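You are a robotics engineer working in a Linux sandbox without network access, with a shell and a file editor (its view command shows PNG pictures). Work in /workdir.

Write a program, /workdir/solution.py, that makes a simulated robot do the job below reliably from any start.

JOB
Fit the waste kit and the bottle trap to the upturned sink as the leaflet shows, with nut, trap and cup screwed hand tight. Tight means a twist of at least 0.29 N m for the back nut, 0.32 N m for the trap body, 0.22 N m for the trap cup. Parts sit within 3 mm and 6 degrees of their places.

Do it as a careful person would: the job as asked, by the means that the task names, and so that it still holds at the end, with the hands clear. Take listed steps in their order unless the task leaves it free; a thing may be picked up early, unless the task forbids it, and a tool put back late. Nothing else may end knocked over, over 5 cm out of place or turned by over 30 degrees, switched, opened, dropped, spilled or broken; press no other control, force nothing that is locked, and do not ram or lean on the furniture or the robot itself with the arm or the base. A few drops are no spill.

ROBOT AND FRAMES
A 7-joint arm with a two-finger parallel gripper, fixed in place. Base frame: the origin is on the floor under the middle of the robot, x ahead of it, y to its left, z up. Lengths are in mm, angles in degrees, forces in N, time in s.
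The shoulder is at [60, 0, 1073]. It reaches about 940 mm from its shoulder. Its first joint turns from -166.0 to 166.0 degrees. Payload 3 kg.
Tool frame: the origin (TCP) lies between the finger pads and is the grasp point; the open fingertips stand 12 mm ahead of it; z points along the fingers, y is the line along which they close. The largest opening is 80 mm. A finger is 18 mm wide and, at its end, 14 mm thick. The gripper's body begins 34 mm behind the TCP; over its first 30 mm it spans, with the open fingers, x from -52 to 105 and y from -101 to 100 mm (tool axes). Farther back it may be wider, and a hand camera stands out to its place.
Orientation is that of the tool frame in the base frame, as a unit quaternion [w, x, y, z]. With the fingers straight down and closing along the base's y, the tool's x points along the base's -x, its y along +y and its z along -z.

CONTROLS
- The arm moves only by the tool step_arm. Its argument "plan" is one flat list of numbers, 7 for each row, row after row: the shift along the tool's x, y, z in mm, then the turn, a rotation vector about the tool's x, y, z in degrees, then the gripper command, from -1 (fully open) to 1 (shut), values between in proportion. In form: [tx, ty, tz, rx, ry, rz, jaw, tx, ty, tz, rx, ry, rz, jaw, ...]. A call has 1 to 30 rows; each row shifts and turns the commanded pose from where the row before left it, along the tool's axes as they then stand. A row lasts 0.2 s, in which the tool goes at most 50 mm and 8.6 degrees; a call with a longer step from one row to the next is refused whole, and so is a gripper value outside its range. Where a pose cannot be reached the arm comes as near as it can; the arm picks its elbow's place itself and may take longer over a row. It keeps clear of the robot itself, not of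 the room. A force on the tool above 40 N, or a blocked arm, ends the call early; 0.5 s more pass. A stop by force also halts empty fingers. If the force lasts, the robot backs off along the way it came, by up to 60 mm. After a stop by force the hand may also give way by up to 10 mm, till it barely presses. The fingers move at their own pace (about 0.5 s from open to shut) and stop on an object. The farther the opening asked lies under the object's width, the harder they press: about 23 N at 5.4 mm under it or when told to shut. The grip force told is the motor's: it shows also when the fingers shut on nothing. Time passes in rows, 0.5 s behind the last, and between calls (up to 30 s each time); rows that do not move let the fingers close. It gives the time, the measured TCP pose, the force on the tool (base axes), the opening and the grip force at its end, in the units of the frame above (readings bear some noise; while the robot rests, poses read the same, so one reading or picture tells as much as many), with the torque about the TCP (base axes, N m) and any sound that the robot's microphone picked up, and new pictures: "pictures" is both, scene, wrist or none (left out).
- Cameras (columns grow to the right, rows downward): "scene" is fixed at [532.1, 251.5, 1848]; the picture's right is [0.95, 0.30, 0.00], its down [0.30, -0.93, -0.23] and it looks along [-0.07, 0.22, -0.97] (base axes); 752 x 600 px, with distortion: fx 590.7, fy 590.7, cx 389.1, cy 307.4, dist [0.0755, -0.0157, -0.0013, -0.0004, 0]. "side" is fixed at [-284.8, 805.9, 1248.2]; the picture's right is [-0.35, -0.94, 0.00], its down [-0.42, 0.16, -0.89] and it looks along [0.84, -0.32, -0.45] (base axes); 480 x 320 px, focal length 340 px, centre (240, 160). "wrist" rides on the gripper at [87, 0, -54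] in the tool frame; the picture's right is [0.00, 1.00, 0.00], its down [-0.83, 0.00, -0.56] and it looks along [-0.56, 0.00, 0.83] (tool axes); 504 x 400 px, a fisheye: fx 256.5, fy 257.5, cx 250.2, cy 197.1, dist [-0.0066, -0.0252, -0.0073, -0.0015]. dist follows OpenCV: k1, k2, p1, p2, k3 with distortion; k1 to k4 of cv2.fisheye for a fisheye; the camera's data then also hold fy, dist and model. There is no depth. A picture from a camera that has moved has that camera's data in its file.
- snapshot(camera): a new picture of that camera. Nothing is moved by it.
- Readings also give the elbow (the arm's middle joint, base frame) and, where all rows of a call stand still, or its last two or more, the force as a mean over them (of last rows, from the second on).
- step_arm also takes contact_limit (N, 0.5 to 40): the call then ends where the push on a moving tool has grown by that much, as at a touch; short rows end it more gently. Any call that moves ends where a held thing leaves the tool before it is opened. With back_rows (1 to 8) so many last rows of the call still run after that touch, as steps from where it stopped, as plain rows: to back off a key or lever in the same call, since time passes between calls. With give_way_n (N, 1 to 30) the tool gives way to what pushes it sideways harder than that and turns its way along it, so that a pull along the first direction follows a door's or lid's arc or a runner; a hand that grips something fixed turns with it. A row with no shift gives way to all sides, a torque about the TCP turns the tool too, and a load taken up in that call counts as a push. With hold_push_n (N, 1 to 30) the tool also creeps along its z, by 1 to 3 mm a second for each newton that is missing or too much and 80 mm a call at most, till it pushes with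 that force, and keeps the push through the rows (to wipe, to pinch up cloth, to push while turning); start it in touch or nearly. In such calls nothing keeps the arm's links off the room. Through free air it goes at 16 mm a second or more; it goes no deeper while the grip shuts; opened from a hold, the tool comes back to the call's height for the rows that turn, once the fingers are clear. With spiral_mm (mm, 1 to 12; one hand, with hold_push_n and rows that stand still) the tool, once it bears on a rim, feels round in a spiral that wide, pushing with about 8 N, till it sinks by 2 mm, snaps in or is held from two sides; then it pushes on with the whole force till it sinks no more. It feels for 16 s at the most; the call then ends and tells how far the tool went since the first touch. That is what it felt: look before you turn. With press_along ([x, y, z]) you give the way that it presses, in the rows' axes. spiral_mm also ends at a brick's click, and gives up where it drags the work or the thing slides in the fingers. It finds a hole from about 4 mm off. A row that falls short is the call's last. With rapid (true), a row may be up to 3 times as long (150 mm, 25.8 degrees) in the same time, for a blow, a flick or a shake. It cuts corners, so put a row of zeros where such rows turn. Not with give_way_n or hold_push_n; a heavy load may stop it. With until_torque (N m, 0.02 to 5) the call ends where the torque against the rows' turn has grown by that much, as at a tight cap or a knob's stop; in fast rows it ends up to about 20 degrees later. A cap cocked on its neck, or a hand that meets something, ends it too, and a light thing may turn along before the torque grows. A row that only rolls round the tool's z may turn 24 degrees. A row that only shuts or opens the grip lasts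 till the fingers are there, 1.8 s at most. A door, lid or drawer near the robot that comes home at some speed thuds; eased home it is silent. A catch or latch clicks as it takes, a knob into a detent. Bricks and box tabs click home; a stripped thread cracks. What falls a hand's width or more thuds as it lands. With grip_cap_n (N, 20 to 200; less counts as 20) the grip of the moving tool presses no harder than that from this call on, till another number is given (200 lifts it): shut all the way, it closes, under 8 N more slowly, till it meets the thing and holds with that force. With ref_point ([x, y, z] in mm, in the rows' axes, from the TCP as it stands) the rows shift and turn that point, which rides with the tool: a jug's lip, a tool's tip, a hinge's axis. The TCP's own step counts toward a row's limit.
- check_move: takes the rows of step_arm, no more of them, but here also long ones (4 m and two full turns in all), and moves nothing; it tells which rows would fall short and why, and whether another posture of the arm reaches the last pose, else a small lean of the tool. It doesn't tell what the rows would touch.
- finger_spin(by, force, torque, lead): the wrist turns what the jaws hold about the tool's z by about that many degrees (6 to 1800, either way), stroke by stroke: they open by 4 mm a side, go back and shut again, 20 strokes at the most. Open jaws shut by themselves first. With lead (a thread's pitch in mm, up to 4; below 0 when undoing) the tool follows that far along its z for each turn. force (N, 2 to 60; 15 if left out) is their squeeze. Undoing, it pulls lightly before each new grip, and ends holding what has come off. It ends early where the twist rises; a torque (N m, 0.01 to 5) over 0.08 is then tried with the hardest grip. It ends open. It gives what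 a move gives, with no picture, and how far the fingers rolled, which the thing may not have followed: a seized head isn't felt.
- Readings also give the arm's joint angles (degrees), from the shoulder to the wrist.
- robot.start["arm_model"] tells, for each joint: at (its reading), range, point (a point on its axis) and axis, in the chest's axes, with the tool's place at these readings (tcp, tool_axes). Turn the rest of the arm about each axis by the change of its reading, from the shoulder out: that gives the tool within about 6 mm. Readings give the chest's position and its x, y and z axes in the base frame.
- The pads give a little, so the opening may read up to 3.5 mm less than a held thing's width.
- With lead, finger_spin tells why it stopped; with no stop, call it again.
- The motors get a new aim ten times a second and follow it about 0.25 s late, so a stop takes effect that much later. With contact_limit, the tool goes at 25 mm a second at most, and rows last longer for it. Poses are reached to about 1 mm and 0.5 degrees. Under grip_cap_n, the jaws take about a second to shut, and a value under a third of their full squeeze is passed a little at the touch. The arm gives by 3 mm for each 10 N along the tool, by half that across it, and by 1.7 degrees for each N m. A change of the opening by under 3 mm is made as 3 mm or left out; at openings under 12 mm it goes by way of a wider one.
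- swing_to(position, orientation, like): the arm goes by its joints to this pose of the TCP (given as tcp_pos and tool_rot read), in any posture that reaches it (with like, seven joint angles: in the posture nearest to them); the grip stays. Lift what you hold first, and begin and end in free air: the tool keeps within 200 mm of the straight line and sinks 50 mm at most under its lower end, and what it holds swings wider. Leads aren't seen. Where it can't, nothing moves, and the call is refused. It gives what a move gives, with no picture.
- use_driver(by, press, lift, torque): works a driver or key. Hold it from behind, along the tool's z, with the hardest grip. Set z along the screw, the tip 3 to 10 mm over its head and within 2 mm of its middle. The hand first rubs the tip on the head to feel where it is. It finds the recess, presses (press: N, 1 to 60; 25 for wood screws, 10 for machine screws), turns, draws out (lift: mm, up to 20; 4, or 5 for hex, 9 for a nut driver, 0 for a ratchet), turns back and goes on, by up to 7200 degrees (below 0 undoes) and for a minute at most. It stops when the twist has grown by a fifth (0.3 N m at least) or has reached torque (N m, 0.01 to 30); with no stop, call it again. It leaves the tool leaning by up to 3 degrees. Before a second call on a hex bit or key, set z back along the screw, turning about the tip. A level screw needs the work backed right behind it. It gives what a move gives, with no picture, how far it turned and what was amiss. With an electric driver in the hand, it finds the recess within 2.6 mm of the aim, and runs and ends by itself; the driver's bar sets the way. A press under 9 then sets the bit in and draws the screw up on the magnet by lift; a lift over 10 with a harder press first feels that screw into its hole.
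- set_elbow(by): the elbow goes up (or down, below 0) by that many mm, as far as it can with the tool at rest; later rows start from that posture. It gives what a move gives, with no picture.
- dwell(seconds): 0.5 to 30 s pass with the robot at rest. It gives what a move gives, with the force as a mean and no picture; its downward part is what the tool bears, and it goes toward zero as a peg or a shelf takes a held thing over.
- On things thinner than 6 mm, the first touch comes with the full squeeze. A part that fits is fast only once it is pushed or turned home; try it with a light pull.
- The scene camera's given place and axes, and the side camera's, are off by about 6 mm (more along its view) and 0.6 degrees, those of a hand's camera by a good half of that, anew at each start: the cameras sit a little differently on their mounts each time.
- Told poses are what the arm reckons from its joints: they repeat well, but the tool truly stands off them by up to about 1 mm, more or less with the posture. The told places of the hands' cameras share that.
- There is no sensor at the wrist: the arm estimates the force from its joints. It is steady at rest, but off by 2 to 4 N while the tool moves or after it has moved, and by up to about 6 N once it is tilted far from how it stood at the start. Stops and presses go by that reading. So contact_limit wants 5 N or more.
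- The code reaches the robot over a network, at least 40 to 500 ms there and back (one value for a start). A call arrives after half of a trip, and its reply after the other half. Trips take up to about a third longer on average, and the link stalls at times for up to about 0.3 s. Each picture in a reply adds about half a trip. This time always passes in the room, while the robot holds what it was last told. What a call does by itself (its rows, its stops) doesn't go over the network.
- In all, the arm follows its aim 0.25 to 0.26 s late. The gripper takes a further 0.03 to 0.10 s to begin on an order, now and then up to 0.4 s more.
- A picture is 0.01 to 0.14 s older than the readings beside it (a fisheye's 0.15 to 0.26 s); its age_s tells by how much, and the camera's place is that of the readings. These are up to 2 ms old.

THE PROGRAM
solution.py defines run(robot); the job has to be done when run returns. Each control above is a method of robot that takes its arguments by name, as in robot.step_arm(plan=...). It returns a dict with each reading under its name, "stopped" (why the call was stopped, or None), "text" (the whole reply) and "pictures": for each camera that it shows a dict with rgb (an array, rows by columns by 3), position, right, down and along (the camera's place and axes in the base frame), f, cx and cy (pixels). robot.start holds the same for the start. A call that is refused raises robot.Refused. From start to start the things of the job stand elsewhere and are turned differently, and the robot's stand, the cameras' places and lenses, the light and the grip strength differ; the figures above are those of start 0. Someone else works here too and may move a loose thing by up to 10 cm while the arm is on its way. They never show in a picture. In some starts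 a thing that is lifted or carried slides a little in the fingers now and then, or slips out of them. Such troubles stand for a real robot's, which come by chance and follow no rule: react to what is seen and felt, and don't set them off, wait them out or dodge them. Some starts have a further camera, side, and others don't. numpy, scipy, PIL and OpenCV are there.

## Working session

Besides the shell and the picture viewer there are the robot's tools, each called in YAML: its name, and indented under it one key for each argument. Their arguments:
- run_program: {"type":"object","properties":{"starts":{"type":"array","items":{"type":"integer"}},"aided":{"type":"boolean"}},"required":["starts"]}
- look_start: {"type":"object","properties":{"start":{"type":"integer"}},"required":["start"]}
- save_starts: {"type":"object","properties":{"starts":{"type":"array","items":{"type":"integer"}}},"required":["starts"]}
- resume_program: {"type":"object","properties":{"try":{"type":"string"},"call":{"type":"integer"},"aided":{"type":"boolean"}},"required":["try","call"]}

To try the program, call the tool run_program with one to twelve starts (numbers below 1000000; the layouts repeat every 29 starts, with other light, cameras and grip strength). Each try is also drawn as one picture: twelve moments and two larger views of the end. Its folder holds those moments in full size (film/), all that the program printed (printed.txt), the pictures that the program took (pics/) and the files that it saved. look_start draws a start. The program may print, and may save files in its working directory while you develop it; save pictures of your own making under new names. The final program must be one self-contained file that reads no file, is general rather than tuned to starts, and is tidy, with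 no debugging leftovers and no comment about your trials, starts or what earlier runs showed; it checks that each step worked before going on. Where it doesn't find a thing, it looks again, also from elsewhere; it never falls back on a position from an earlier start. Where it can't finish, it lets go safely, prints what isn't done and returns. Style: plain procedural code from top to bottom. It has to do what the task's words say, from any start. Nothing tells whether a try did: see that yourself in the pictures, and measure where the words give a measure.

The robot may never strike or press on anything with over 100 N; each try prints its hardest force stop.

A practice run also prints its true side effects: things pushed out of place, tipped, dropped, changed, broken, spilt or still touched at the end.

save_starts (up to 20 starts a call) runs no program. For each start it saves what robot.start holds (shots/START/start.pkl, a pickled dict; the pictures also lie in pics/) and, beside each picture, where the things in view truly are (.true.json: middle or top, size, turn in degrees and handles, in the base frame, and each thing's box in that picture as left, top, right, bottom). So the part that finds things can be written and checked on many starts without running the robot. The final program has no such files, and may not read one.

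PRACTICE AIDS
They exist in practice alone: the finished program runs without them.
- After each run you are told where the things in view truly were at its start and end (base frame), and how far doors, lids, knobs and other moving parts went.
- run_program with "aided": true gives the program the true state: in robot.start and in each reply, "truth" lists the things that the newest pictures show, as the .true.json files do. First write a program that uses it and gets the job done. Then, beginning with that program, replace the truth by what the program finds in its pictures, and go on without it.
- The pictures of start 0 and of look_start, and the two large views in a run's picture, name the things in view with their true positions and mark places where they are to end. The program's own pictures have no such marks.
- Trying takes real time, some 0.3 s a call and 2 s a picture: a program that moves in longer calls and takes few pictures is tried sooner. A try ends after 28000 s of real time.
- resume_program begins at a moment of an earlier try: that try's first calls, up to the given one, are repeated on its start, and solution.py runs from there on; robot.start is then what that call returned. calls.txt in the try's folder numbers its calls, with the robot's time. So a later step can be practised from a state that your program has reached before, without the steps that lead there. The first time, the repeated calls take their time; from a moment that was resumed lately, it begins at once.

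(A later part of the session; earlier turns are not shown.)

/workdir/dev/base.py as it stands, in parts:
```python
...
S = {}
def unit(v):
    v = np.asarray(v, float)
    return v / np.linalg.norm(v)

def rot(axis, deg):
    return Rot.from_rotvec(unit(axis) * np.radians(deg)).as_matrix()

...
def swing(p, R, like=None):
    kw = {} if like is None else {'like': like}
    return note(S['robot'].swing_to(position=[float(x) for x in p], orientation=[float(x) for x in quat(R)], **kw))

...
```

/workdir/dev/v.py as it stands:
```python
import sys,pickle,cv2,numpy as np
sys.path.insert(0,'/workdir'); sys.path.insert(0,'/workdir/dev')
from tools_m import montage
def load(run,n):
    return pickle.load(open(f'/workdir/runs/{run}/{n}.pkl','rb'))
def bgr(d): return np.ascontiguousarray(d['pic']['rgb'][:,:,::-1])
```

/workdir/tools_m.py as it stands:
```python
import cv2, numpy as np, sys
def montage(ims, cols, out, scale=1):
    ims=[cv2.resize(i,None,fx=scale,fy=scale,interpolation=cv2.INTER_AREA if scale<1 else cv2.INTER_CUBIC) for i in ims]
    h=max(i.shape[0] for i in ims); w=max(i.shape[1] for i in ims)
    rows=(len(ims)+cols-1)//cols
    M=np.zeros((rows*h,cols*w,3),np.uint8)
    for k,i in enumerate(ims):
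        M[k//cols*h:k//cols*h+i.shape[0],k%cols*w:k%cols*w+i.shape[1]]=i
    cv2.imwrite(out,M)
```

run_program:
  starts: [22]
  aided: true

```text
start 22: the program ran to its end; ended at 141 s after 97 calls; force stops 0; side effects: none; picture: runs/005_start22/film.png
truly, at the start (base frame, mm): rubber seal middle [325.0, 622.0, 762.0], turned -45.0 degrees; overflow collar middle [273.0, 697.0, 762.0], turned 41.0 degrees; slip washer middle [396.0, 693.0, 762.0], turned -45.0 degrees; dip tube middle [844.0, 73.0, 757.0], turned -138.0 degrees; cup seal middle [686.0, 262.0, 762.0], turned -45.0 degrees; back nut middle [380.0, 447.0, 759.0], turned 180.0 degrees; trap body middle [568.0, 258.0, 779.0], turned -19.0 degrees; trap cup middle [671.0, 154.0, 777.0], turned 154.0 degrees; upturned sink middle [568.0, 507.0, 835.0], turned -45.0 degrees; sink kit board middle [544.0, 488.0, 750.0], turned -45.0 degrees
truly, at the end (base frame, mm): rubber seal middle [325.0, 622.0, 762.0], turned -45.0 degrees; overflow collar middle [273.0, 697.0, 762.0], turned 41.0 degrees; slip washer middle [396.0, 693.0, 762.0], turned -45.0 degrees; dip tube middle [844.0, 73.0, 757.0], turned -138.0 degrees; cup seal middle [686.0, 262.0, 762.0], turned -45.0 degrees; back nut middle [380.0, 447.0, 759.0], turned 180.0 degrees; trap body middle [568.0, 258.0, 779.0], turned -19.0 degrees; trap cup middle [671.0, 154.0, 777.0], turned 154.0 degrees; upturned sink middle [568.0, 507.0, 835.0], turned -45.0 degrees; sink kit board middle [544.0, 488.0, 750.0], turned -45.0 degrees; sink leaflet middle [867.0, 673.0, 873.0], turned -32.0 degrees
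, -127.1] stop None
body7 t 43.0 p [575.6, 261.9, 866.4] F [0.7, -0.2, 0.4] T [0.23, -0.06, -0.04] w 80.0 0.0 j [7.9, 23.7, 19.0, 121.1, -12.0, 37.1, -165.0] stop None
body8 t 50.4 p [526.6, 242.5, 854.0] F [3.5, 1.2, 0.5] T [-0.12, 0.39, -0.08] w 80.0 0.1 j [-71.1, -55.9, 108.2, 136.6, 101.8, 36.5, -56.1] stop None
body9 t 56.4 p [553.0, 216.1, 854.4] F [2.6, -0.1, 0.9] T [-0.06, 0.4, 0.01] w 80.0 0.0 j [-5.0, 19.5, 29.3, 136.7, 44.0, 12.9, -90.6] stop None
body10 t 61.3 p [582.9, 216.2, 854.2] F [3.2, 0.4, -1.3] T [0.16, 0.49, 0.27] w 80.0 0.0 j [-0.7, 24.9, 18.7, 122.1, 28.2, 39.2, -116.3] stop None
body11 t 68.6 p [525.6, 273.0, 852.7] F [2.9, 0.9, -0.2] T [-0.2, 0.33, -0.22] w 80.0 0.1 j [-69.9, -56.9, 111.9, 132.4, 68.6, 29.0, 14.7] stop None
cup0 t 75.0 p [668.9, 152.6, 855.3] F [1.1, 0.4, 0.6] T [-0.15, -0.01, -0.1] w 80.0 0.1 j [3.5, 30.9, 11.2, 109.6, -9.4, 40.5, 0.4] stop None
cup1 t 80.7 p [670.6, 151.3, 854.7] F [1.7, 1.4, 0.6] T [-0.01, 0.18, -0.07] w 80.0 0.0 j [-6.3, 32.5, 21.3, 109.3, -17.3, 41.1, -54.8] stop None
cup2 t 86.2 p [636.9, 141.6, 846.7] F [3.0, 0.6, -0.2] T [-0.05, 0.4, -0.33] w 80.0 0.1 j [13.5, 25.4, 4.8, 131.3, 32.4, -1.9, -35.2] stop None
tube0 t 92.4 p [841.9, 73.6, 835.9] F [2.1, 0.8, 0.7] T [-0.04, 0.14, -0.12] w 80.0 0.0 j [6.2, 62.5, -1.6, 54.9, 1.5, 62.7, -0.2] stop None
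tube1 t 96.8 p [815.2, 70.7, 829.7] F [1.9, 1.6, -1.4] T [-0.33, 0.03, -0.17] w 80.0 0.1 j [21.9, 49.7, -18.4, 89.7, 28.6, 24.3, -16.8] stop None
tail0 t 103.8 p [564.2, 501.7, 968.0] F [0.8, 0.5, -1.2] T [-0.1, 0.05, -0.11] w 80.0 0.1 j [43.9, 34.3, 1.2, 84.6, -0.9, 60.9, 0.5] stop None
tail1 t 108.0 p [539.9, 478.9, 957.4] F [2.6, -1.7, -0.3] T [0.14, 0.29, 0.11] w 80.0 0.0 j [48.5, 21.4, -3.4, 116.6, 3.8, 16.9, -2.8] stop None
tail2 t 112.2 p [524.0, 463.4, 939.5] F [2.1, -0.7, -1.2] T [-0.12, 0.25, 0.03] w 80.0 0.1 j [43.3, 23.5, 2.6, 129.9, 4.1, -18.3, -4.1] stop None
tail3 t 117.7 p [510.9, 506.7, 944.2] F [5.3, 0.4, -1.1] T [-0.06, 0.6, -0.31] w 80.0 0.1 j [80.8, 27.6, -32.1, 112.6, -44.7, 25.5, 92.6] stop None
tail4 t 125.3 p [567.9, 450.0, 944.6] F [1.9, -0.5, -1.7] T [0.02, 0.27, 0.05] w 80.0 0.1 j [25.6, 24.8, 13.9, 111.2, 55.5, 30.9, -98.6] stop None
tail5 t 132.6 p [563.6, 510.9, 968.9] F [1.0, 1.4, -0.9] T [-0.06, 0.13, -0.21] w 80.0 0.0 j [70.9, 40.8, -34.4, 81.3, 24.0, 65.3, 78.2] stop None
tail6 t 139.6 p [571.6, 503.4, 966.4] F [2.2, 1.4, -1.3] T [-0.18, 0.05, -0.23] w 80.0 0.1 j [38.4, 36.2, 8.0, 82.0, -5.3, 62.3, -87.5] stop None
```

```bash
cd /workdir; ls runs
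```

```text
003_start1
004_start4
005_start22
```

```bash
cd /workdir; python3 -c "
import sys; sys.path.insert(0,'dev')
from v import *
montage([bgr(load('005_start22',f'body{k}'))[95:295,140:360] for k in range(12)],4,'tmp/a.png',2.2)
montage([bgr(load('005_start22',n))[95:295,140:360] for n in ['cup0','cup2','tube0','tube1','tail1','tail2','tail3','tail4']],4,'tmp/b.png',2.2)
"
```

```text
(no output)
```

View /workdir/tmp/a.png

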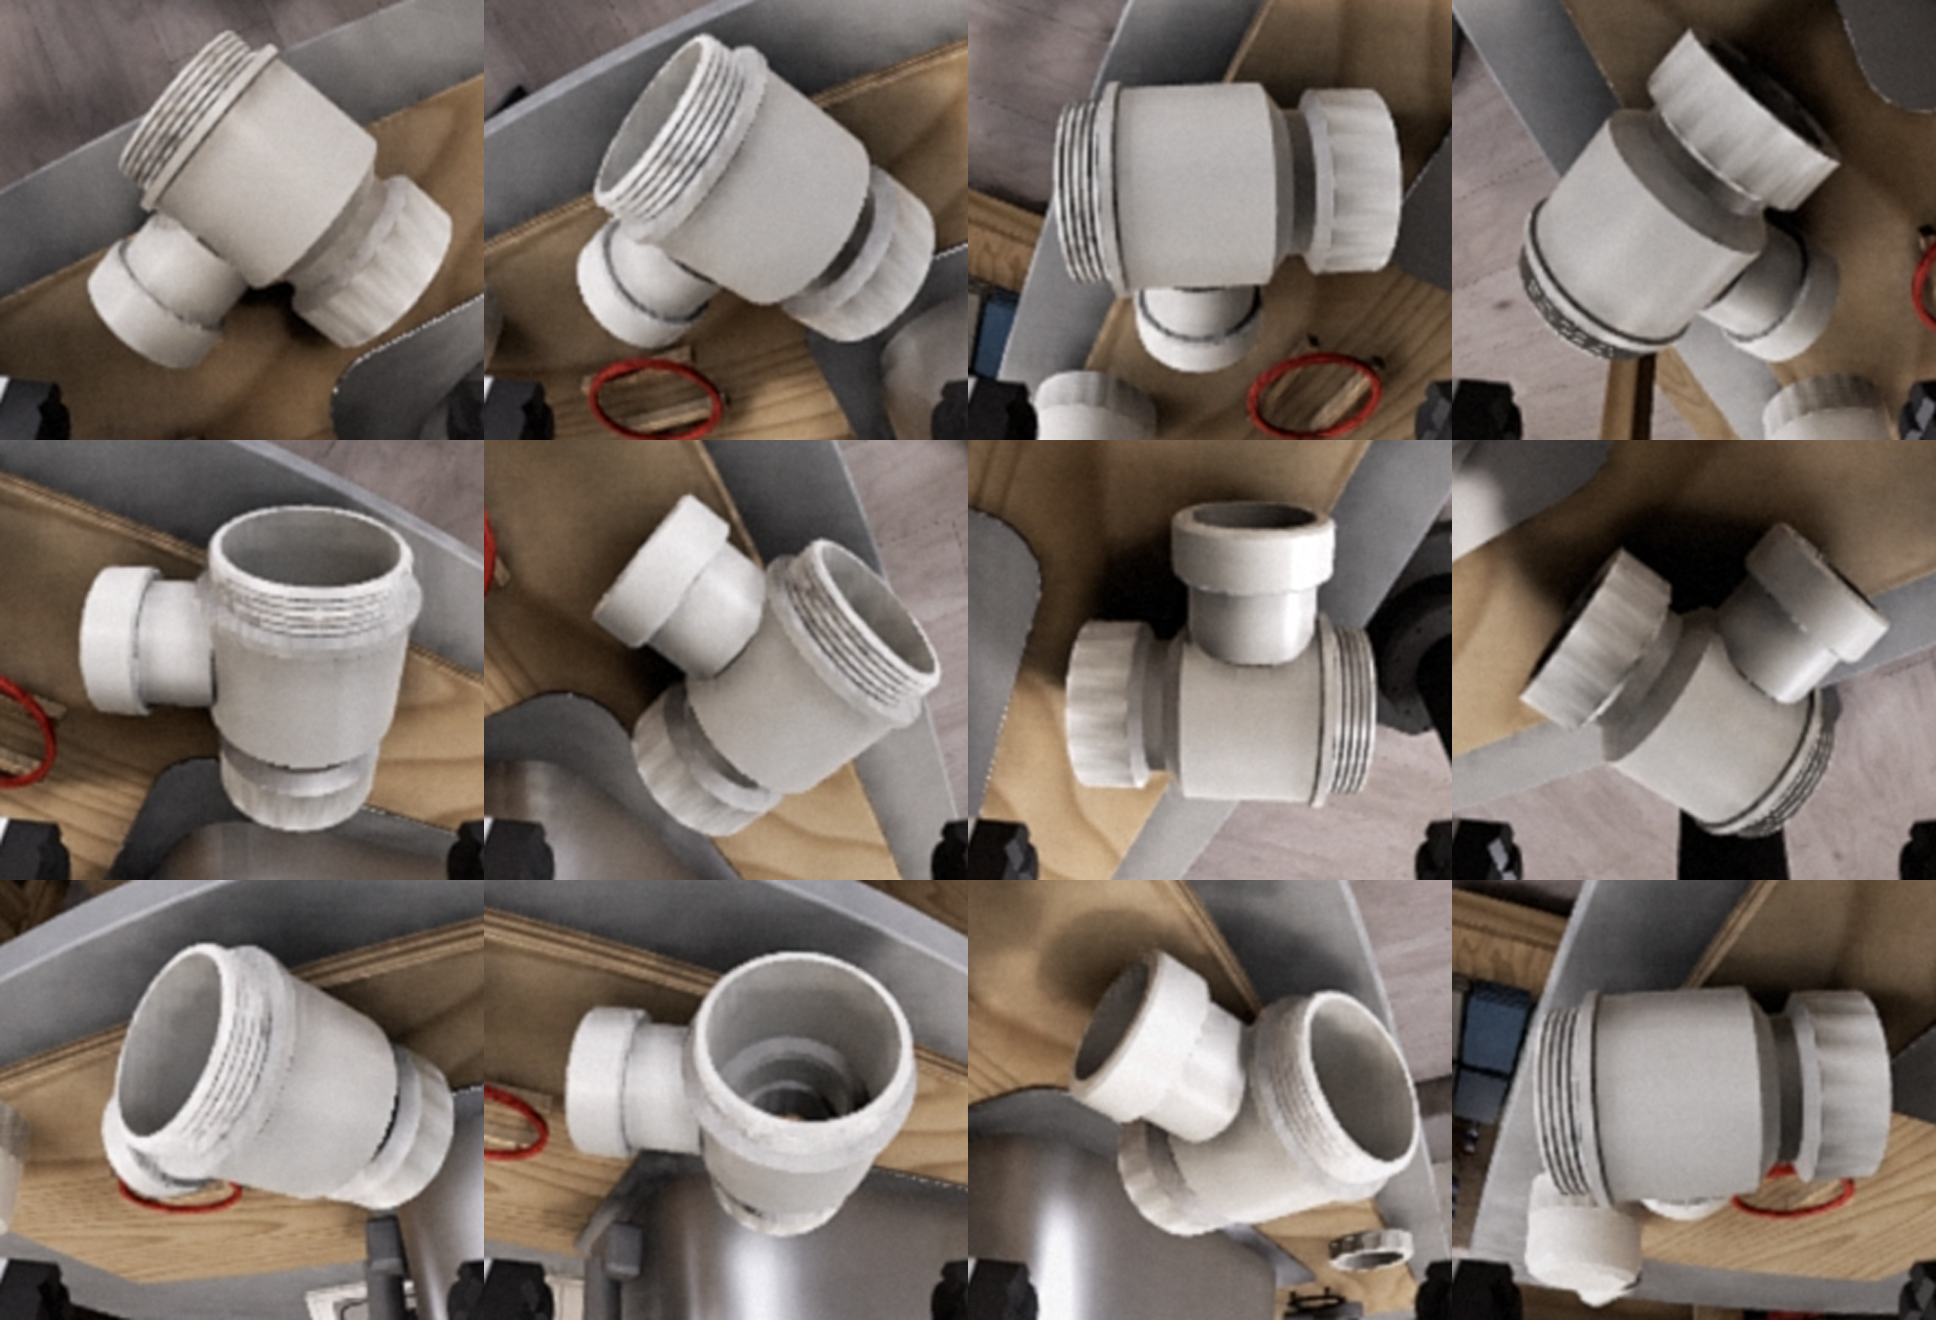

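View /workdir/tmp/b.png

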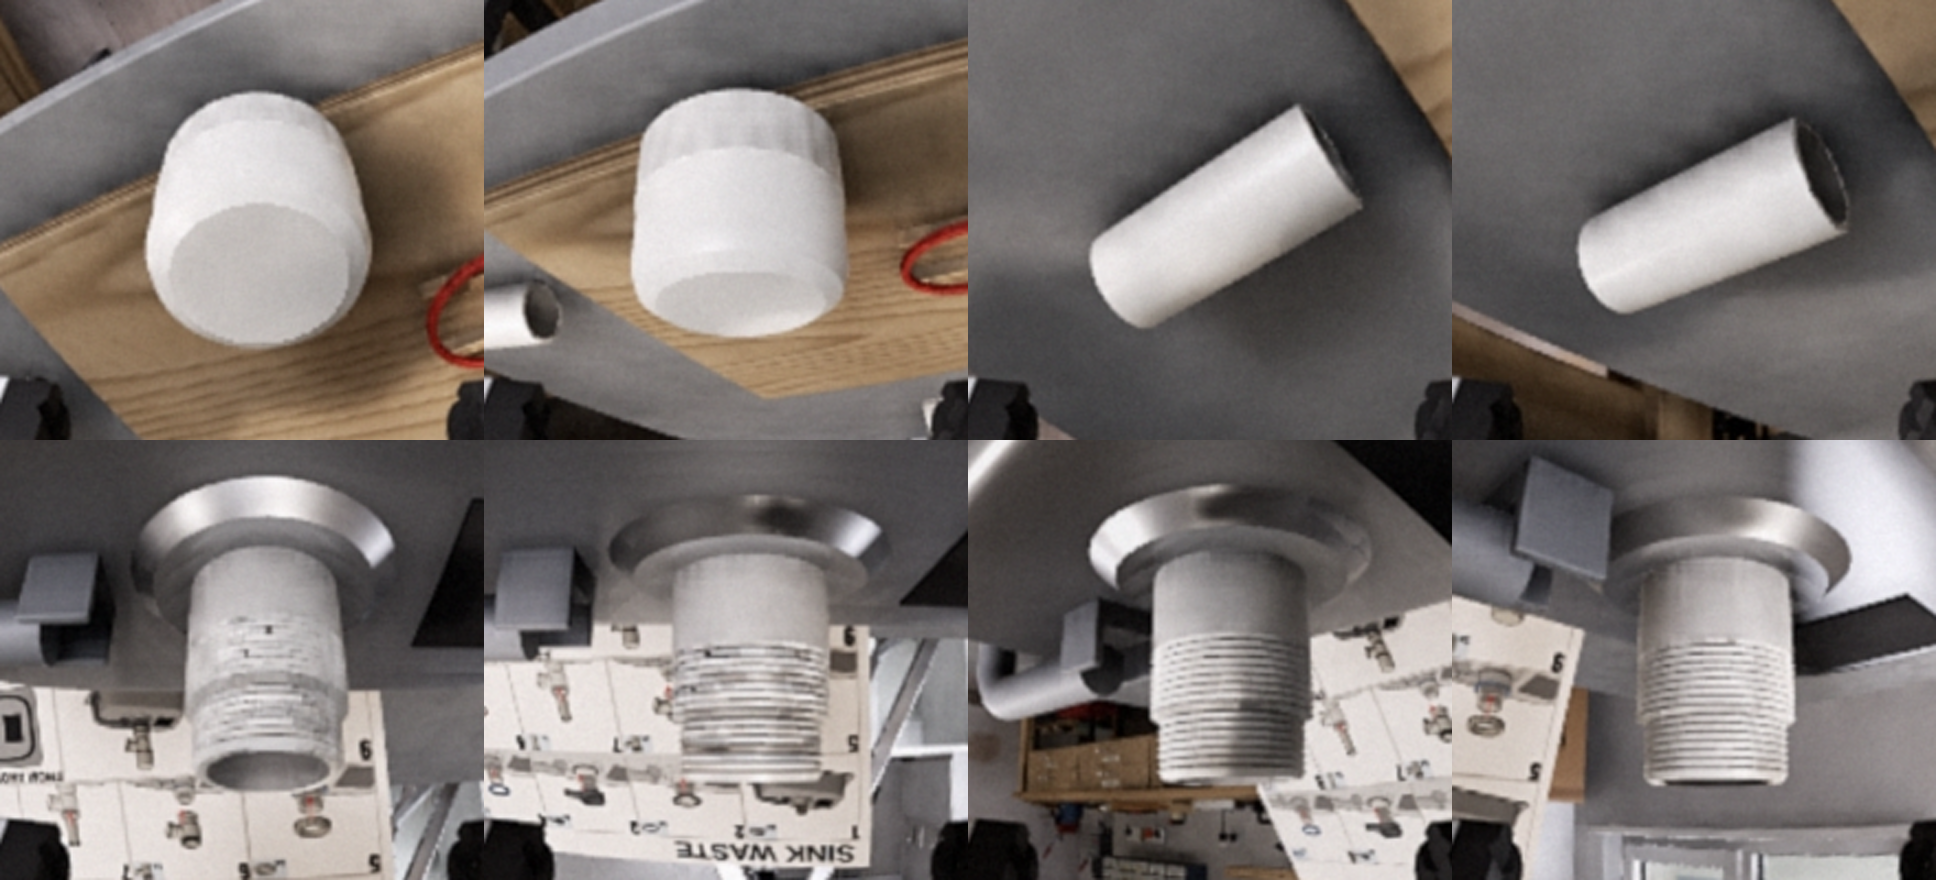

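```bash
cd /workdir
cat > dev/see.py <<'E'

# ---------------------------------------------------------------- cameras

def view_of(pic, held=None):
    """A picture with its camera's pose; a wrist picture also keeps the tool's pose and the opening."""
    v = dict(pic, img=cv2.GaussianBlur(pic['rgb'].astype(np.float32), (0, 0), 0.7), hand=held,
             told=frame(np.array([pic['right'], pic['down'], pic['along']], float).T, pic['position']))
    return v


def frame(R, p):
    T = np.eye(4)
    T[:3, :3], T[:3, 3] = R, p
    return T


def nudge(d):
    """The frame of a small shift d[:3] (mm) and turn d[3:] (degrees)."""
    return frame(Rot.from_rotvec(np.radians(d[3:])).as_matrix(), d[:3])


def apply(T, P):
    return P @ T[:3, :3].T + T[:3, 3]


def camera(v):
    return v['told'] @ nudge(S['mount']) if v['hand'] else v['told']


def project(v, P, C=None):
    C = camera(v) if C is None else C
    X = (P - C[:3, 3]) @ C[:3, :3]
    k = v.get('dist', [0] * 5)
    if v.get('model') == 'fisheye':
        r = np.hypot(X[..., 0], X[..., 1]) + 1e-9
        a = np.minimum(np.arctan2(r, X[..., 2]), 1.35)
        s = a * np.polyval([k[3], k[2], k[1], k[0], 1], a * a) / r
        x, y = X[..., 0] * s, X[..., 1] * s
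    else:
        x, y = (np.clip(X[..., i] / np.maximum(X[..., 2], 1), -1.2, 1.2) for i in (0, 1))
        r2 = x * x + y * y
        s = np.polyval([k[4], k[1], k[0], 1], r2)
        x, y = x * s + 2 * k[2] * x * y + k[3] * (r2 + 2 * x * x), y * s + k[2] * (r2 + 2 * y * y) + 2 * k[3] * x * y
    return np.stack([v['f'] * x + v['cx'], v.get('fy', v['f']) * y + v['cy']], -1)


def sample(img, uv):
    uv = uv.astype(np.float32)
    return cv2.remap(img, uv[..., 0], uv[..., 1], cv2.INTER_LINEAR, borderMode=cv2.BORDER_REPLICATE)


# ---------------------------------------------------------------- outlines of turned shapes

def hidden(shape, P, eye):
    """Which of the points P the shape hides from the eye (all in the shape's frame)."""
    out = np.zeros(len(P), bool)
    for F, prof in shape:
        inv = np.linalg.inv(F)
        A = apply(inv, P)
        D = apply(inv, eye) - A
        far = np.linalg.norm(D, axis=1)
        D = D / far[:, None]
        for (r0, z0), (r1, z1) in zip(prof[:-1], prof[1:]):
            with np.errstate(all='ignore'):
                if z0 == z1:
                    t = (z0 - A[:, 2]) / D[:, 2]
                    r = np.hypot(A[:, 0] + t * D[:, 0], A[:, 1] + t * D[:, 1])
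                    out |= (t > 0.8) & (t < far) & (r > min(r0, r1)) & (r < max(r0, r1))
                    continue
                k = (r1 - r0) / (z1 - z0)
                r = r0 + k * (A[:, 2] - z0) - 0.05
                a = D[:, 0] ** 2 + D[:, 1] ** 2 - (k * D[:, 2]) ** 2
                b = A[:, 0] * D[:, 0] + A[:, 1] * D[:, 1] - r * k * D[:, 2]
                root = np.sqrt(b * b - a * (A[:, 0] ** 2 + A[:, 1] ** 2 - r * r))
                for t in ((-b + root) / a, (-b - root) / a):
                    z = A[:, 2] + t * D[:, 2]
                    out |= (t > 0.8) & (t < far) & (z > min(z0, z1)) & (z < max(z0, z1))
    return out


def in_box(P, eye, lo, hi):
    """Which of the lines from the points P to the eye pass through the box."""
    with np.errstate(all='ignore'):
        a, b = (lo - P) / (eye - P), (hi - P) / (eye - P)
    near, far = np.minimum(a, b).max(1), np.maximum(a, b).min(1)
    return (near < far) & (far > 0) & (near < 1)


def outline(shape, T, v, gap=3.0, others=()):
    """The visible edge points of a shape at pose T, with their directions, in the shape's frame."""
    eye = camera(v)[:3, 3]
    local = apply(np.linalg.inv(T), eye)
    P, D = [], []
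    for F, prof in shape:
        e = apply(np.linalg.inv(F), local)
        p, d = [], []
        for r, z in dict.fromkeys(prof):
            if r > 0:
                a = np.linspace(0, 2 * np.pi, int(2 * np.pi * r / gap), endpoint=False)
                p.append(np.c_[r * np.cos(a), r * np.sin(a), z + 0 * a])
                d.append(np.c_[-np.sin(a), np.cos(a), 0 * a])
        for (r0, z0), (r1, z1) in zip(prof[:-1], prof[1:]):
            c = (r0 + (r1 - r0) / (z1 - z0) * (e[2] - z0)) / (np.hypot(e[0], e[1]) + 1e-9) if z1 > z0 else 2
            n = int(np.hypot(r1 - r0, z1 - z0) / gap + 0.5)
            if abs(c) < 1 and n:
                for a in np.arctan2(e[1], e[0]) + np.array([1, -1]) * np.arccos(c):
                    ends = np.array([[r * np.cos(a), r * np.sin(a), z] for r, z in ((r0, z0), (r1, z1))])
                    p.append(ends[0] + (np.arange(n)[:, None] + 0.5) / n * (ends[1] - ends[0]))
                    d.append(np.tile(unit(ends[1] - ends[0]), (n, 1)))
        P.append(apply(F, np.vstack(p)))
        D.append(np.vstack(d) @ F[:3, :3].T)
    P, D = np.vstack(P), np.vstack(D)
    keep = ~hidden(shape, P, local)
    P, D = P[keep], D[keep]
    W = apply(T, P)
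    uv = project(v, W)
    h, w = v['img'].shape[:2]
    keep = (uv[:, 0] > 4) & (uv[:, 0] < w - 5) & (uv[:, 1] > 4) & (uv[:, 1] < h - 5)
    for other, U in others:
        inv = np.linalg.inv(U)
        keep &= ~hidden(other, apply(inv, W), apply(inv, eye))
    if v['hand']:
        inv, half = np.linalg.inv(v['hand'][0]), v['hand'][1] / 2
        A, e = apply(inv, W), apply(inv, eye)
        keep &= np.hypot(uv[:, 0] - v['cx'], uv[:, 1] - v['cy']) < 240
        keep &= ~in_box(A, e, np.array([-35, -102, -100]), np.array([22, 102, -33]))
        for s in (1, -1):
            for x, y0, y1, z0, z1 in ((11, -1.5, 17, -14, 14), (13, 2, 30, -36, -8)):
                ys = sorted([s * (half + y0), s * (half + y1)])
                keep &= ~in_box(A, e, np.array([-x, ys[0], z0]), np.array([x, ys[1], z1]))
    return P[keep], D[keep]


def edges_near(v, W, D, reach):
    """For points W with directions D: the pixel of the best edge across each, the way across, and its strength."""
    uv = project(v, W)
    t = project(v, W + 0.5 * D) - uv
    t /= np.linalg.norm(t, axis=1)[:, None] + 1e-9
    n = t[:, ::-1] * [1, -1]
    s = np.arange(-reach - 1.0, reach + 1.01, 0.5)
    line = uv[:, None] + s[None, :, None] * n[:, None]
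    prof = sum(sample(v['img'], line + k * t[:, None]) for k in (-1.2, 0, 1.2)) / 3
    g = np.linalg.norm(prof[:, 2:] - prof[:, :-2], axis=2)
    s = s[2:-2]
    a, b, c = g[:, :-2], g[:, 1:-1], g[:, 2:]
    merit = np.sqrt(b) * (b >= a) * (b > c) * np.exp(-(s / reach) ** 2)
    i, j = np.arange(len(W)), merit.argmax(1)
    a, b, c = a[i, j], b[i, j], c[i, j]
    at = s[j] + 0.25 * (a - c) / np.minimum(a - 2 * b + c, -1e-6)
    found = merit[i, j] > 0
    return uv + np.where(found, at, 0)[:, None] * n, n, b * found
E
cat > dev/vt.py <<'E'
import sys,pickle,cv2,numpy as np,json,glob
sys.path.insert(0,'/workdir')
from tools_m import montage
from scipy.optimize import least_squares
exec(open('/workdir/dev/base.py').read())
exec(open('/workdir/dev/see.py').read())
S['mount']=np.zeros(6)
def lv(run,n):
    d=pickle.load(open(f'/workdir/runs/{run}/{n}.pkl','rb'))
    return view_of(d['pic'],(frame(d['R'],d['p']),d['w']))
def draw(v,items,sc=4,crop=None,pad=14):
    im=cv2.resize(np.ascontiguousarray(v['rgb'][:,:,::-1]),None,fx=sc,fy=sc,interpolation=cv2.INTER_CUBIC)
    U=[]
    for shape,T in items:
        P,D=outline(shape,T,v,2.0)
        uv=project(v,apply(T,P)); U.append(uv)
        for u in uv: cv2.circle(im,(int((u[0]+.5)*sc),int((u[1]+.5)*sc)),1,(0,255,0),-1)
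    U=np.vstack(U)
    if len(U)==0: return im[:100,:100]
    a=np.maximum(U.min(0)-pad,0).astype(int)*sc; b=(U.max(0)+pad).astype(int)*sc
    return im[a[1]:b[1],a[0]:b[0]]
def devfit(views,build,x0,sig,reaches=(8,6,4,3,2,2,1.5,1.5)):
    """build(x)->(shape,T); x[:6] is the mount"""
    x=np.array(x0,float); x0=x.copy(); sig=np.array(sig,float)
    for reach in reaches:
        rows=[];res=[];wt=[]
        S['mount']=x[:6]; shape,T=build(x)
        for v in views:
            P,D=outline(shape,T,v,2.0)
            if len(P)==0: continue
            W=apply(T,P); tgt,n,g=edges_near(v,W,D@T[:3,:3].T,reach)
            uv=project(v,W); r=((tgt-uv)*n).sum(1)
            # attach each point to a profile segment
            att=[]
            best=np.full(len(P),1e9); info=np.zeros((len(P),4))
            for fi,(F,prof) in enumerate(shape):
                A=apply(np.linalg.inv(F),P); rr=np.hypot(A[:,0],A[:,1]); ph=np.arctan2(A[:,1],A[:,0])
                for si,(a,b) in enumerate(zip(prof[:-1],prof[1:])):
                    a=np.array(a);b=np.array(b); q=np.c_[rr,A[:,2]]
                    t=np.clip((q-a)@(b-a)/((b-a)@(b-a)+1e-9),0,1); d=np.linalg.norm(q-a-t[:,None]*(b-a),axis=1)
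                    m=d<best; best[m]=d[m]; info[m]=np.c_[0*t+fi,0*t+si,t,ph][m]
            def pts(shape,T):
                out=np.zeros((len(P),3))
                for fi,(F,prof) in enumerate(shape):
                    m=info[:,0]==fi; pr=np.array(prof,float); si=info[m,1].astype(int); t=info[m,2:3]
                    q=pr[si]*(1-t)+pr[si+1]*t
                    out[m]=apply(F,np.c_[q[:,0]*np.cos(info[m,3]),q[:,0]*np.sin(info[m,3]),q[:,1]])
                return apply(T,out)
            J=[]
            u0=project(v,pts(shape,T))
            for k in range(len(x)):
                y=x.copy(); y[k]+=0.01; S['mount']=y[:6]
                J.append(((project(v,pts(*build(y)))-u0)*n).sum(1)/0.01)
            S['mount']=x[:6]
            rows.append(np.array(J).T); res.append(r); wt.append(np.clip((g-5)/25,0,1))
        J=np.vstack(rows); r=np.concatenate(res); w0=np.concatenate(wt); d=np.zeros(len(x))
        for it in range(6):
            w=w0/(1+((r-J@d)/(reach*0.3))**2)**2
            d=np.linalg.solve(J.T@(J*w[:,None])+np.diag(1/sig**2),J.T@(w*r)+(x0-x)/sig**2)
        x=x+d
    S['mount']=x[:6]
    print('rms',np.sqrt((w*r*r).sum()/w.sum()),'inl',w.sum()/len(w))
    return x
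E
cat > dev/m1.py <<'E'
exec(open('/workdir/dev/vt.py').read())
I=np.eye(4)
def tail(x):
    rb,zb,rt,zt,r1,z1,r2,ri,ztop=x[8:]
    return [(I,[(rb,zb),(rt,zt),(r1,zt),(r1,z1),(r2,z1),(r2,ztop),(ri,ztop),(ri,ztop-70)])],frame(np.eye(3),[x[6],x[7],0])
for run,c,n in (('004_start4',(497,507),5),('005_start22',(568,507),7)):
    V=[lv(run,f'tail{k}') for k in range(n)]
    x=devfit(V,tail,[0]*6+list(c)+[42,850,35,857,22.5,903,20.5,16.5,919],[4]*3+[.5]*3+[3,3]+[3]*9,(12,10,8,6,4,3,2,2,1.5,1.5))
    print(np.round(x,2))
    montage([draw(v,[tail(x)],3) for v in V],4,f'/workdir/tmp/{run}.png')
E
python3 dev/m1.py
```

```text
rms 0.26067051955232456 inl 0.2586118212005611
[-6.3000e-01  1.5000e-01  1.5900e+00 -1.0000e-02 -9.0000e-02 -4.0000e-02
  4.9455e+02  5.0946e+02  4.5430e+01  8.5002e+02  3.6830e+01  8.5780e+02
  2.4350e+01  9.0155e+02  1.9980e+01  1.7220e+01  9.1972e+02]
rms 0.2506381937413797 inl 0.31310779423626234
[-3.3800e+00  9.0000e-02 -3.0300e+00  2.6000e-01  3.0000e-02 -2.3000e-01
  5.6480e+02  5.0932e+02  4.3480e+01  8.5159e+02  3.5470e+01  8.5862e+02
  2.3290e+01  9.0225e+02  1.9400e+01  1.6570e+01  9.1830e+02]
```

View /workdir/tmp/005_start22.png

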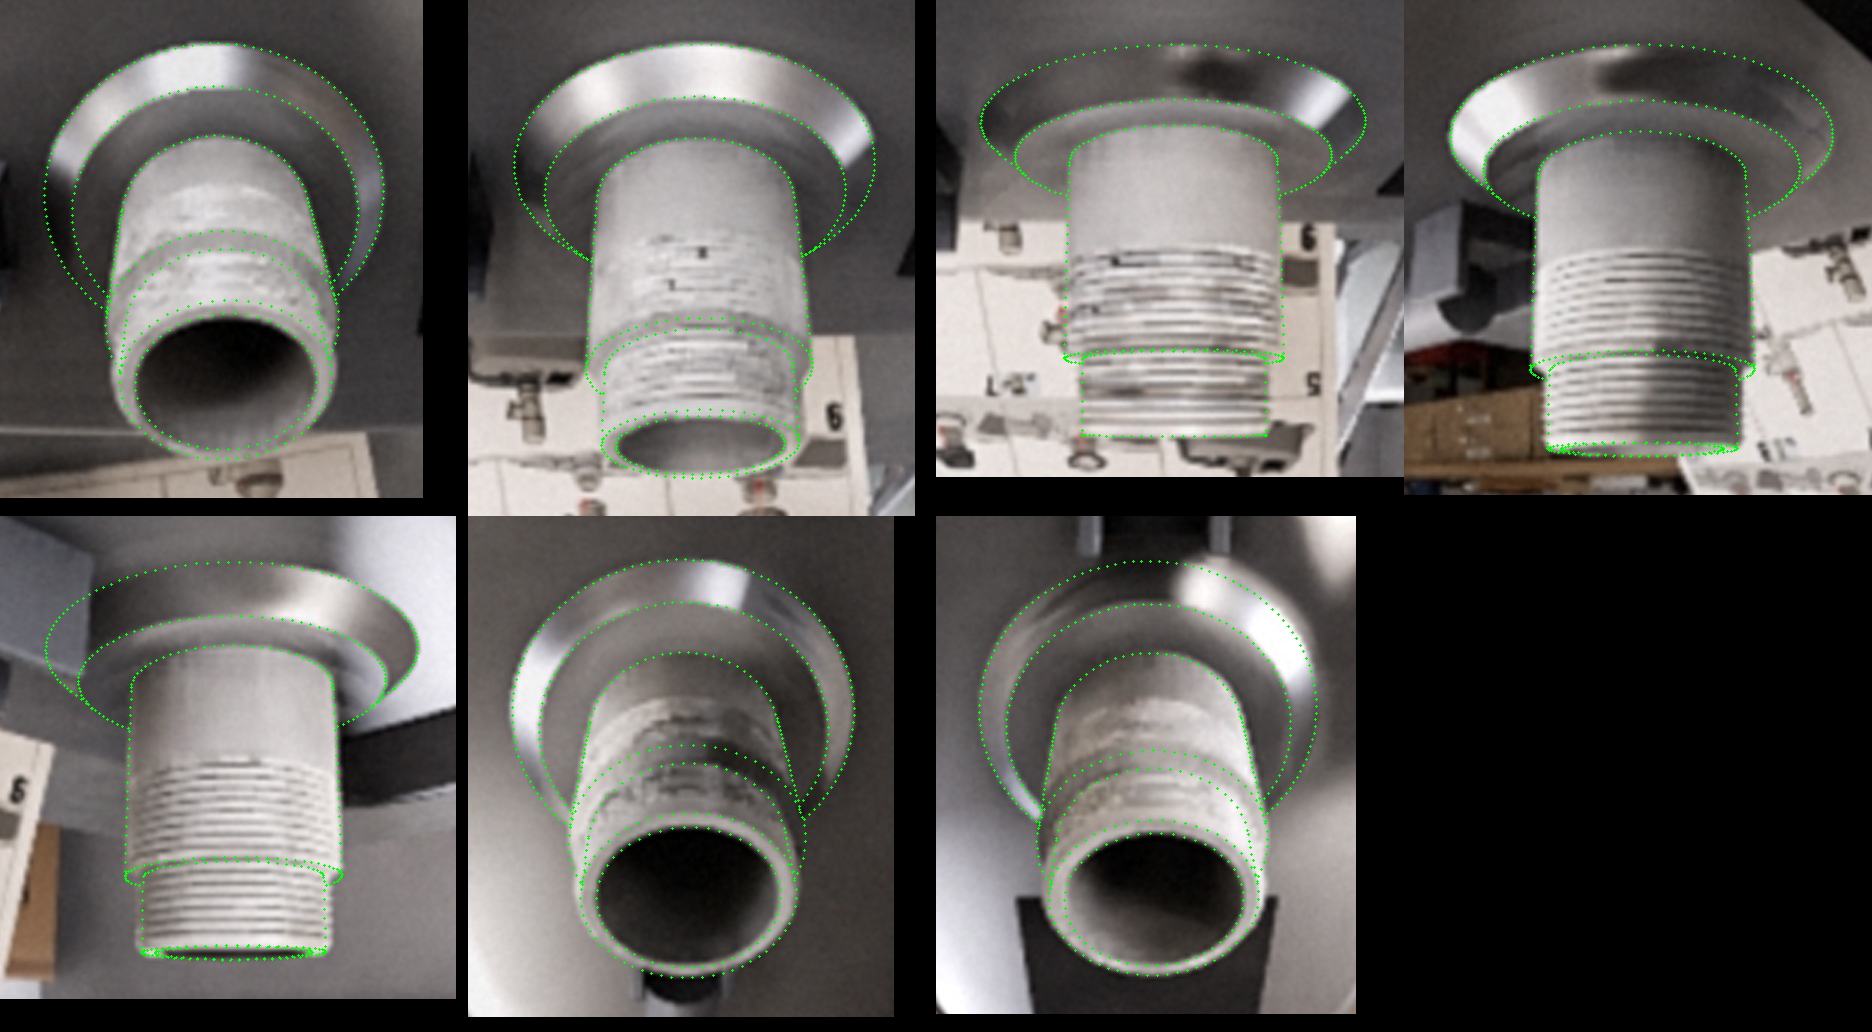

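```bash
cd /workdir; cat > dev/m2.py <<'E'
exec(open('/workdir/dev/vt.py').read())
np.set_printoptions(suppress=True,linewidth=160)
I=np.eye(4)
m22=[-3.38,.09,-3.03,.26,.03,-.23]
def pose(x,T0): return T0@nudge(x[6:12])
# body: z from inlet (0) to top (87), x toward outlet
xd=rot([0,0,1],-19)@[1,0,0]; zd=rot([0,0,1],-19)@[0,-1,0]
R0=np.c_[xd,np.cross(zd,xd),zd]
T0=frame(R0,np.array([568,258,780.])-xd*15.5-zd*43.5)
def body(x):
    rn,zn,rk,zk,rc,zc,zf,rf,zg,rt,ri,zo,ro,xo,ru,xu,rv,rw=x[12:]
    main=[(rw,12),(rw,0),(rn,0),(rn,zn),(rk,zn),(rk,zk),(rc,zc),(rc,zf),(rf,zf),(rf,zg),(rt,zg),(rt,87),(ri,87),(ri,40)]
    F=frame(rot([0,1,0],90),[0,0,zo])
    return [(I,main),(F,[(ro,15),(ro,xo),(ru,xo),(ru,xu),(rv,xu),(rv,30)])],pose(x,T0)
V=[lv('005_start22',f'body{k}') for k in range(12)]
x=devfit(V,body,m22+[0]*6+[26,20,21,29,28.5,33,73,30.5,77,26,24,51,18,48,21,61.5,17,20],[1]*3+[.2]*3+[5]*6+[2]*18,(12,10,8,6,4,3,3,2,2,2,1.5,1.5))
print(np.round(x,2)); print(pose(x,T0).round(3))
montage([draw(v,[body(x)],2.8.__int__()+1,pad=4) for v in V],4,'/workdir/tmp/a.png')
m=list(x[:6])
def cup(x):
    r0,z0,r1,z1,r2,z2=x[12:]
    return [(I,[(r0,0),(r0,z0),(r1,z0),(r1,z1),(r2,z2),(0,z2)])],pose(x,frame(np.eye(3),[671,154,752]))
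V=[lv('005_start22',f'cup{k}') for k in range(3)]
x=devfit(V,cup,m+[0]*6+[30.5,20,30,45,24,50],[.01]*6+[3,3,.5,.1,.1,.1]+[2]*6); print('cup',np.round(x[6:],2))
ims=[draw(v,[cup(x)],3) for v in V]
def tube(x):
    r0,r1,L=x[12:]
    return [(I,[(r1,-L/2),(r0,-L/2),(r0,L/2),(r1,L/2),(r1,-L/2)])],pose(x,frame(rot([0,0,1],-138)@rot([1,0,0],90),[844,73,756.5]))
V=[lv('005_start22',f'tube{k}') for k in range(2)]
x=devfit(V,tube,m+[0]*6+[16.5,14.5,75],[.01]*6+[3,1,3,1,5,.1]+[2]*3); print('tube',np.round(x[6:],2))
ims+=[draw(v,[tube(x)],3) for v in V]
def tail(x):
    return [(I,[(43.6,852),(35.6,859),(23.4,859),(23.4,902.8),(19.7,902.8),(19.7,919),(16.6,919),(16.6,850)])],frame(np.eye(3),x[6:9])
V=[lv('004_start4',f'tail{k}') for k in range(5)]
x=devfit(V,tail,[0]*6+[494.5,509.5,0],[4]*3+[.5]*3+[3,3,.3]); print('tail4',x.round(2)); m=list(x[:6])
for n,c,h,ro,ri in (('rubber_seal',[255,622,760],4,30.5,24.5),('slip_washer',[325,693,760],4,30.5,24.5),('cup_seal',[615,262,760],4,31,27.5),('back_nut',[123,694,752],14,30.5,24),('overflow_collar',[225-14.7,771-9.5,752],20,30.5,24.5),('dip_tube',[542,216,752],75,16.5,14.5)):
    def ring(x):
        ro,ri,h=x[12:15]
        sh=[(I,[(ri,0),(ro,0),(ro,h),(ri,h),(ri,0)])]
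        if 'collar' in n: sh.append((frame(rot([0,1,0],90),[0,0,x[15]]),[(x[16],29),(x[16],x[17]),(0,x[17])]))
        return sh,pose(x,frame(rot([0,0,1],33),c))
    V=[lv('004_start4',f'{n}{k}') for k in range(2)]
    x=devfit(V,ring,m+[0]*6+[ro,ri,h,10,9,65.5],[.01]*6+[3,3,1,.1,.1,2]+[2,2,.1,.3,2,2]); print(n,np.round(x[6:],2))
    ims+=[draw(V[0],[ring(x)],3)]
montage(ims,4,'/workdir/tmp/b.png')
E
python3 dev/m2.py
```

```text
rms 0.2786012095876279 inl 0.27969463473977185
[-3.65 -0.17 -3.44  0.02 -0.06 -0.15 -0.07 -0.94  0.3  -3.19 -0.22 -7.1  26.85 17.76 16.64 30.67 28.86 32.74 71.32 30.78 75.19 25.56 25.53 51.63 18.47 45.58
 22.09 61.47 17.59 26.87]
[[  0.936   0.135  -0.325 567.347]
 [ -0.33    0.012  -0.944 303.916]
 [ -0.124   0.991   0.056 779.064]
 [  0.      0.      0.      1.   ]]
rms 0.2533096098282264 inl 0.2899703607218459
cup [-0.45 -0.48  0.22  0.01  0.02 -0.   30.81 19.83 30.04 43.92 22.97 50.08]
rms 0.15917272527611714 inl 0.594394228325947
tube [ 0.73  0.41  0.76 -0.15 -0.2  -0.   16.3  16.19 74.  ]
rms 0.2938481192821792 inl 0.21847001900166263
tail4 [ -0.83   0.56   6.08  -0.16   0.02   0.03 494.7  509.49   0.02]
rms 0.25352494823905003 inl 0.24743880345341457
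rubber_seal [-0.66  0.92 -0.13  0.    0.01 -0.   29.99 24.33  3.96 10.    9.   65.5 ]
rms 0.305770279622849 inl 0.16687107122249917
slip_washer [-0.56  0.55 -0.93  0.01  0.   -0.   30.22 23.92  3.98 10.    9.   65.5 ]
rms 0.262791466039384 inl 0.24211840270859353
cup_seal [ 0.48  0.47  0.48  0.02 -0.02 -0.   30.29 27.51  3.98 10.    9.   65.5 ]
rms 0.2411560253807349 inl 0.24792327274991902
back_nut [-0.99  1.43  0.52  0.   -0.01 -0.   30.74 23.99 13.98 10.    9.   65.5 ]
rms 0.2647708108709429 inl 0.19747015156759398
overflow_collar [-1.16 -0.11 -0.82 -0.02  0.01  0.9  30.23 24.34 19.99  9.97  9.97 64.53]
rms 0.23007337063507813 inl 0.39171319282958744
dip_tube [ 0.67  0.14 -1.01 -0.   -0.03 -0.   16.37 13.96 74.99 10.    9.   65.5 ]
```

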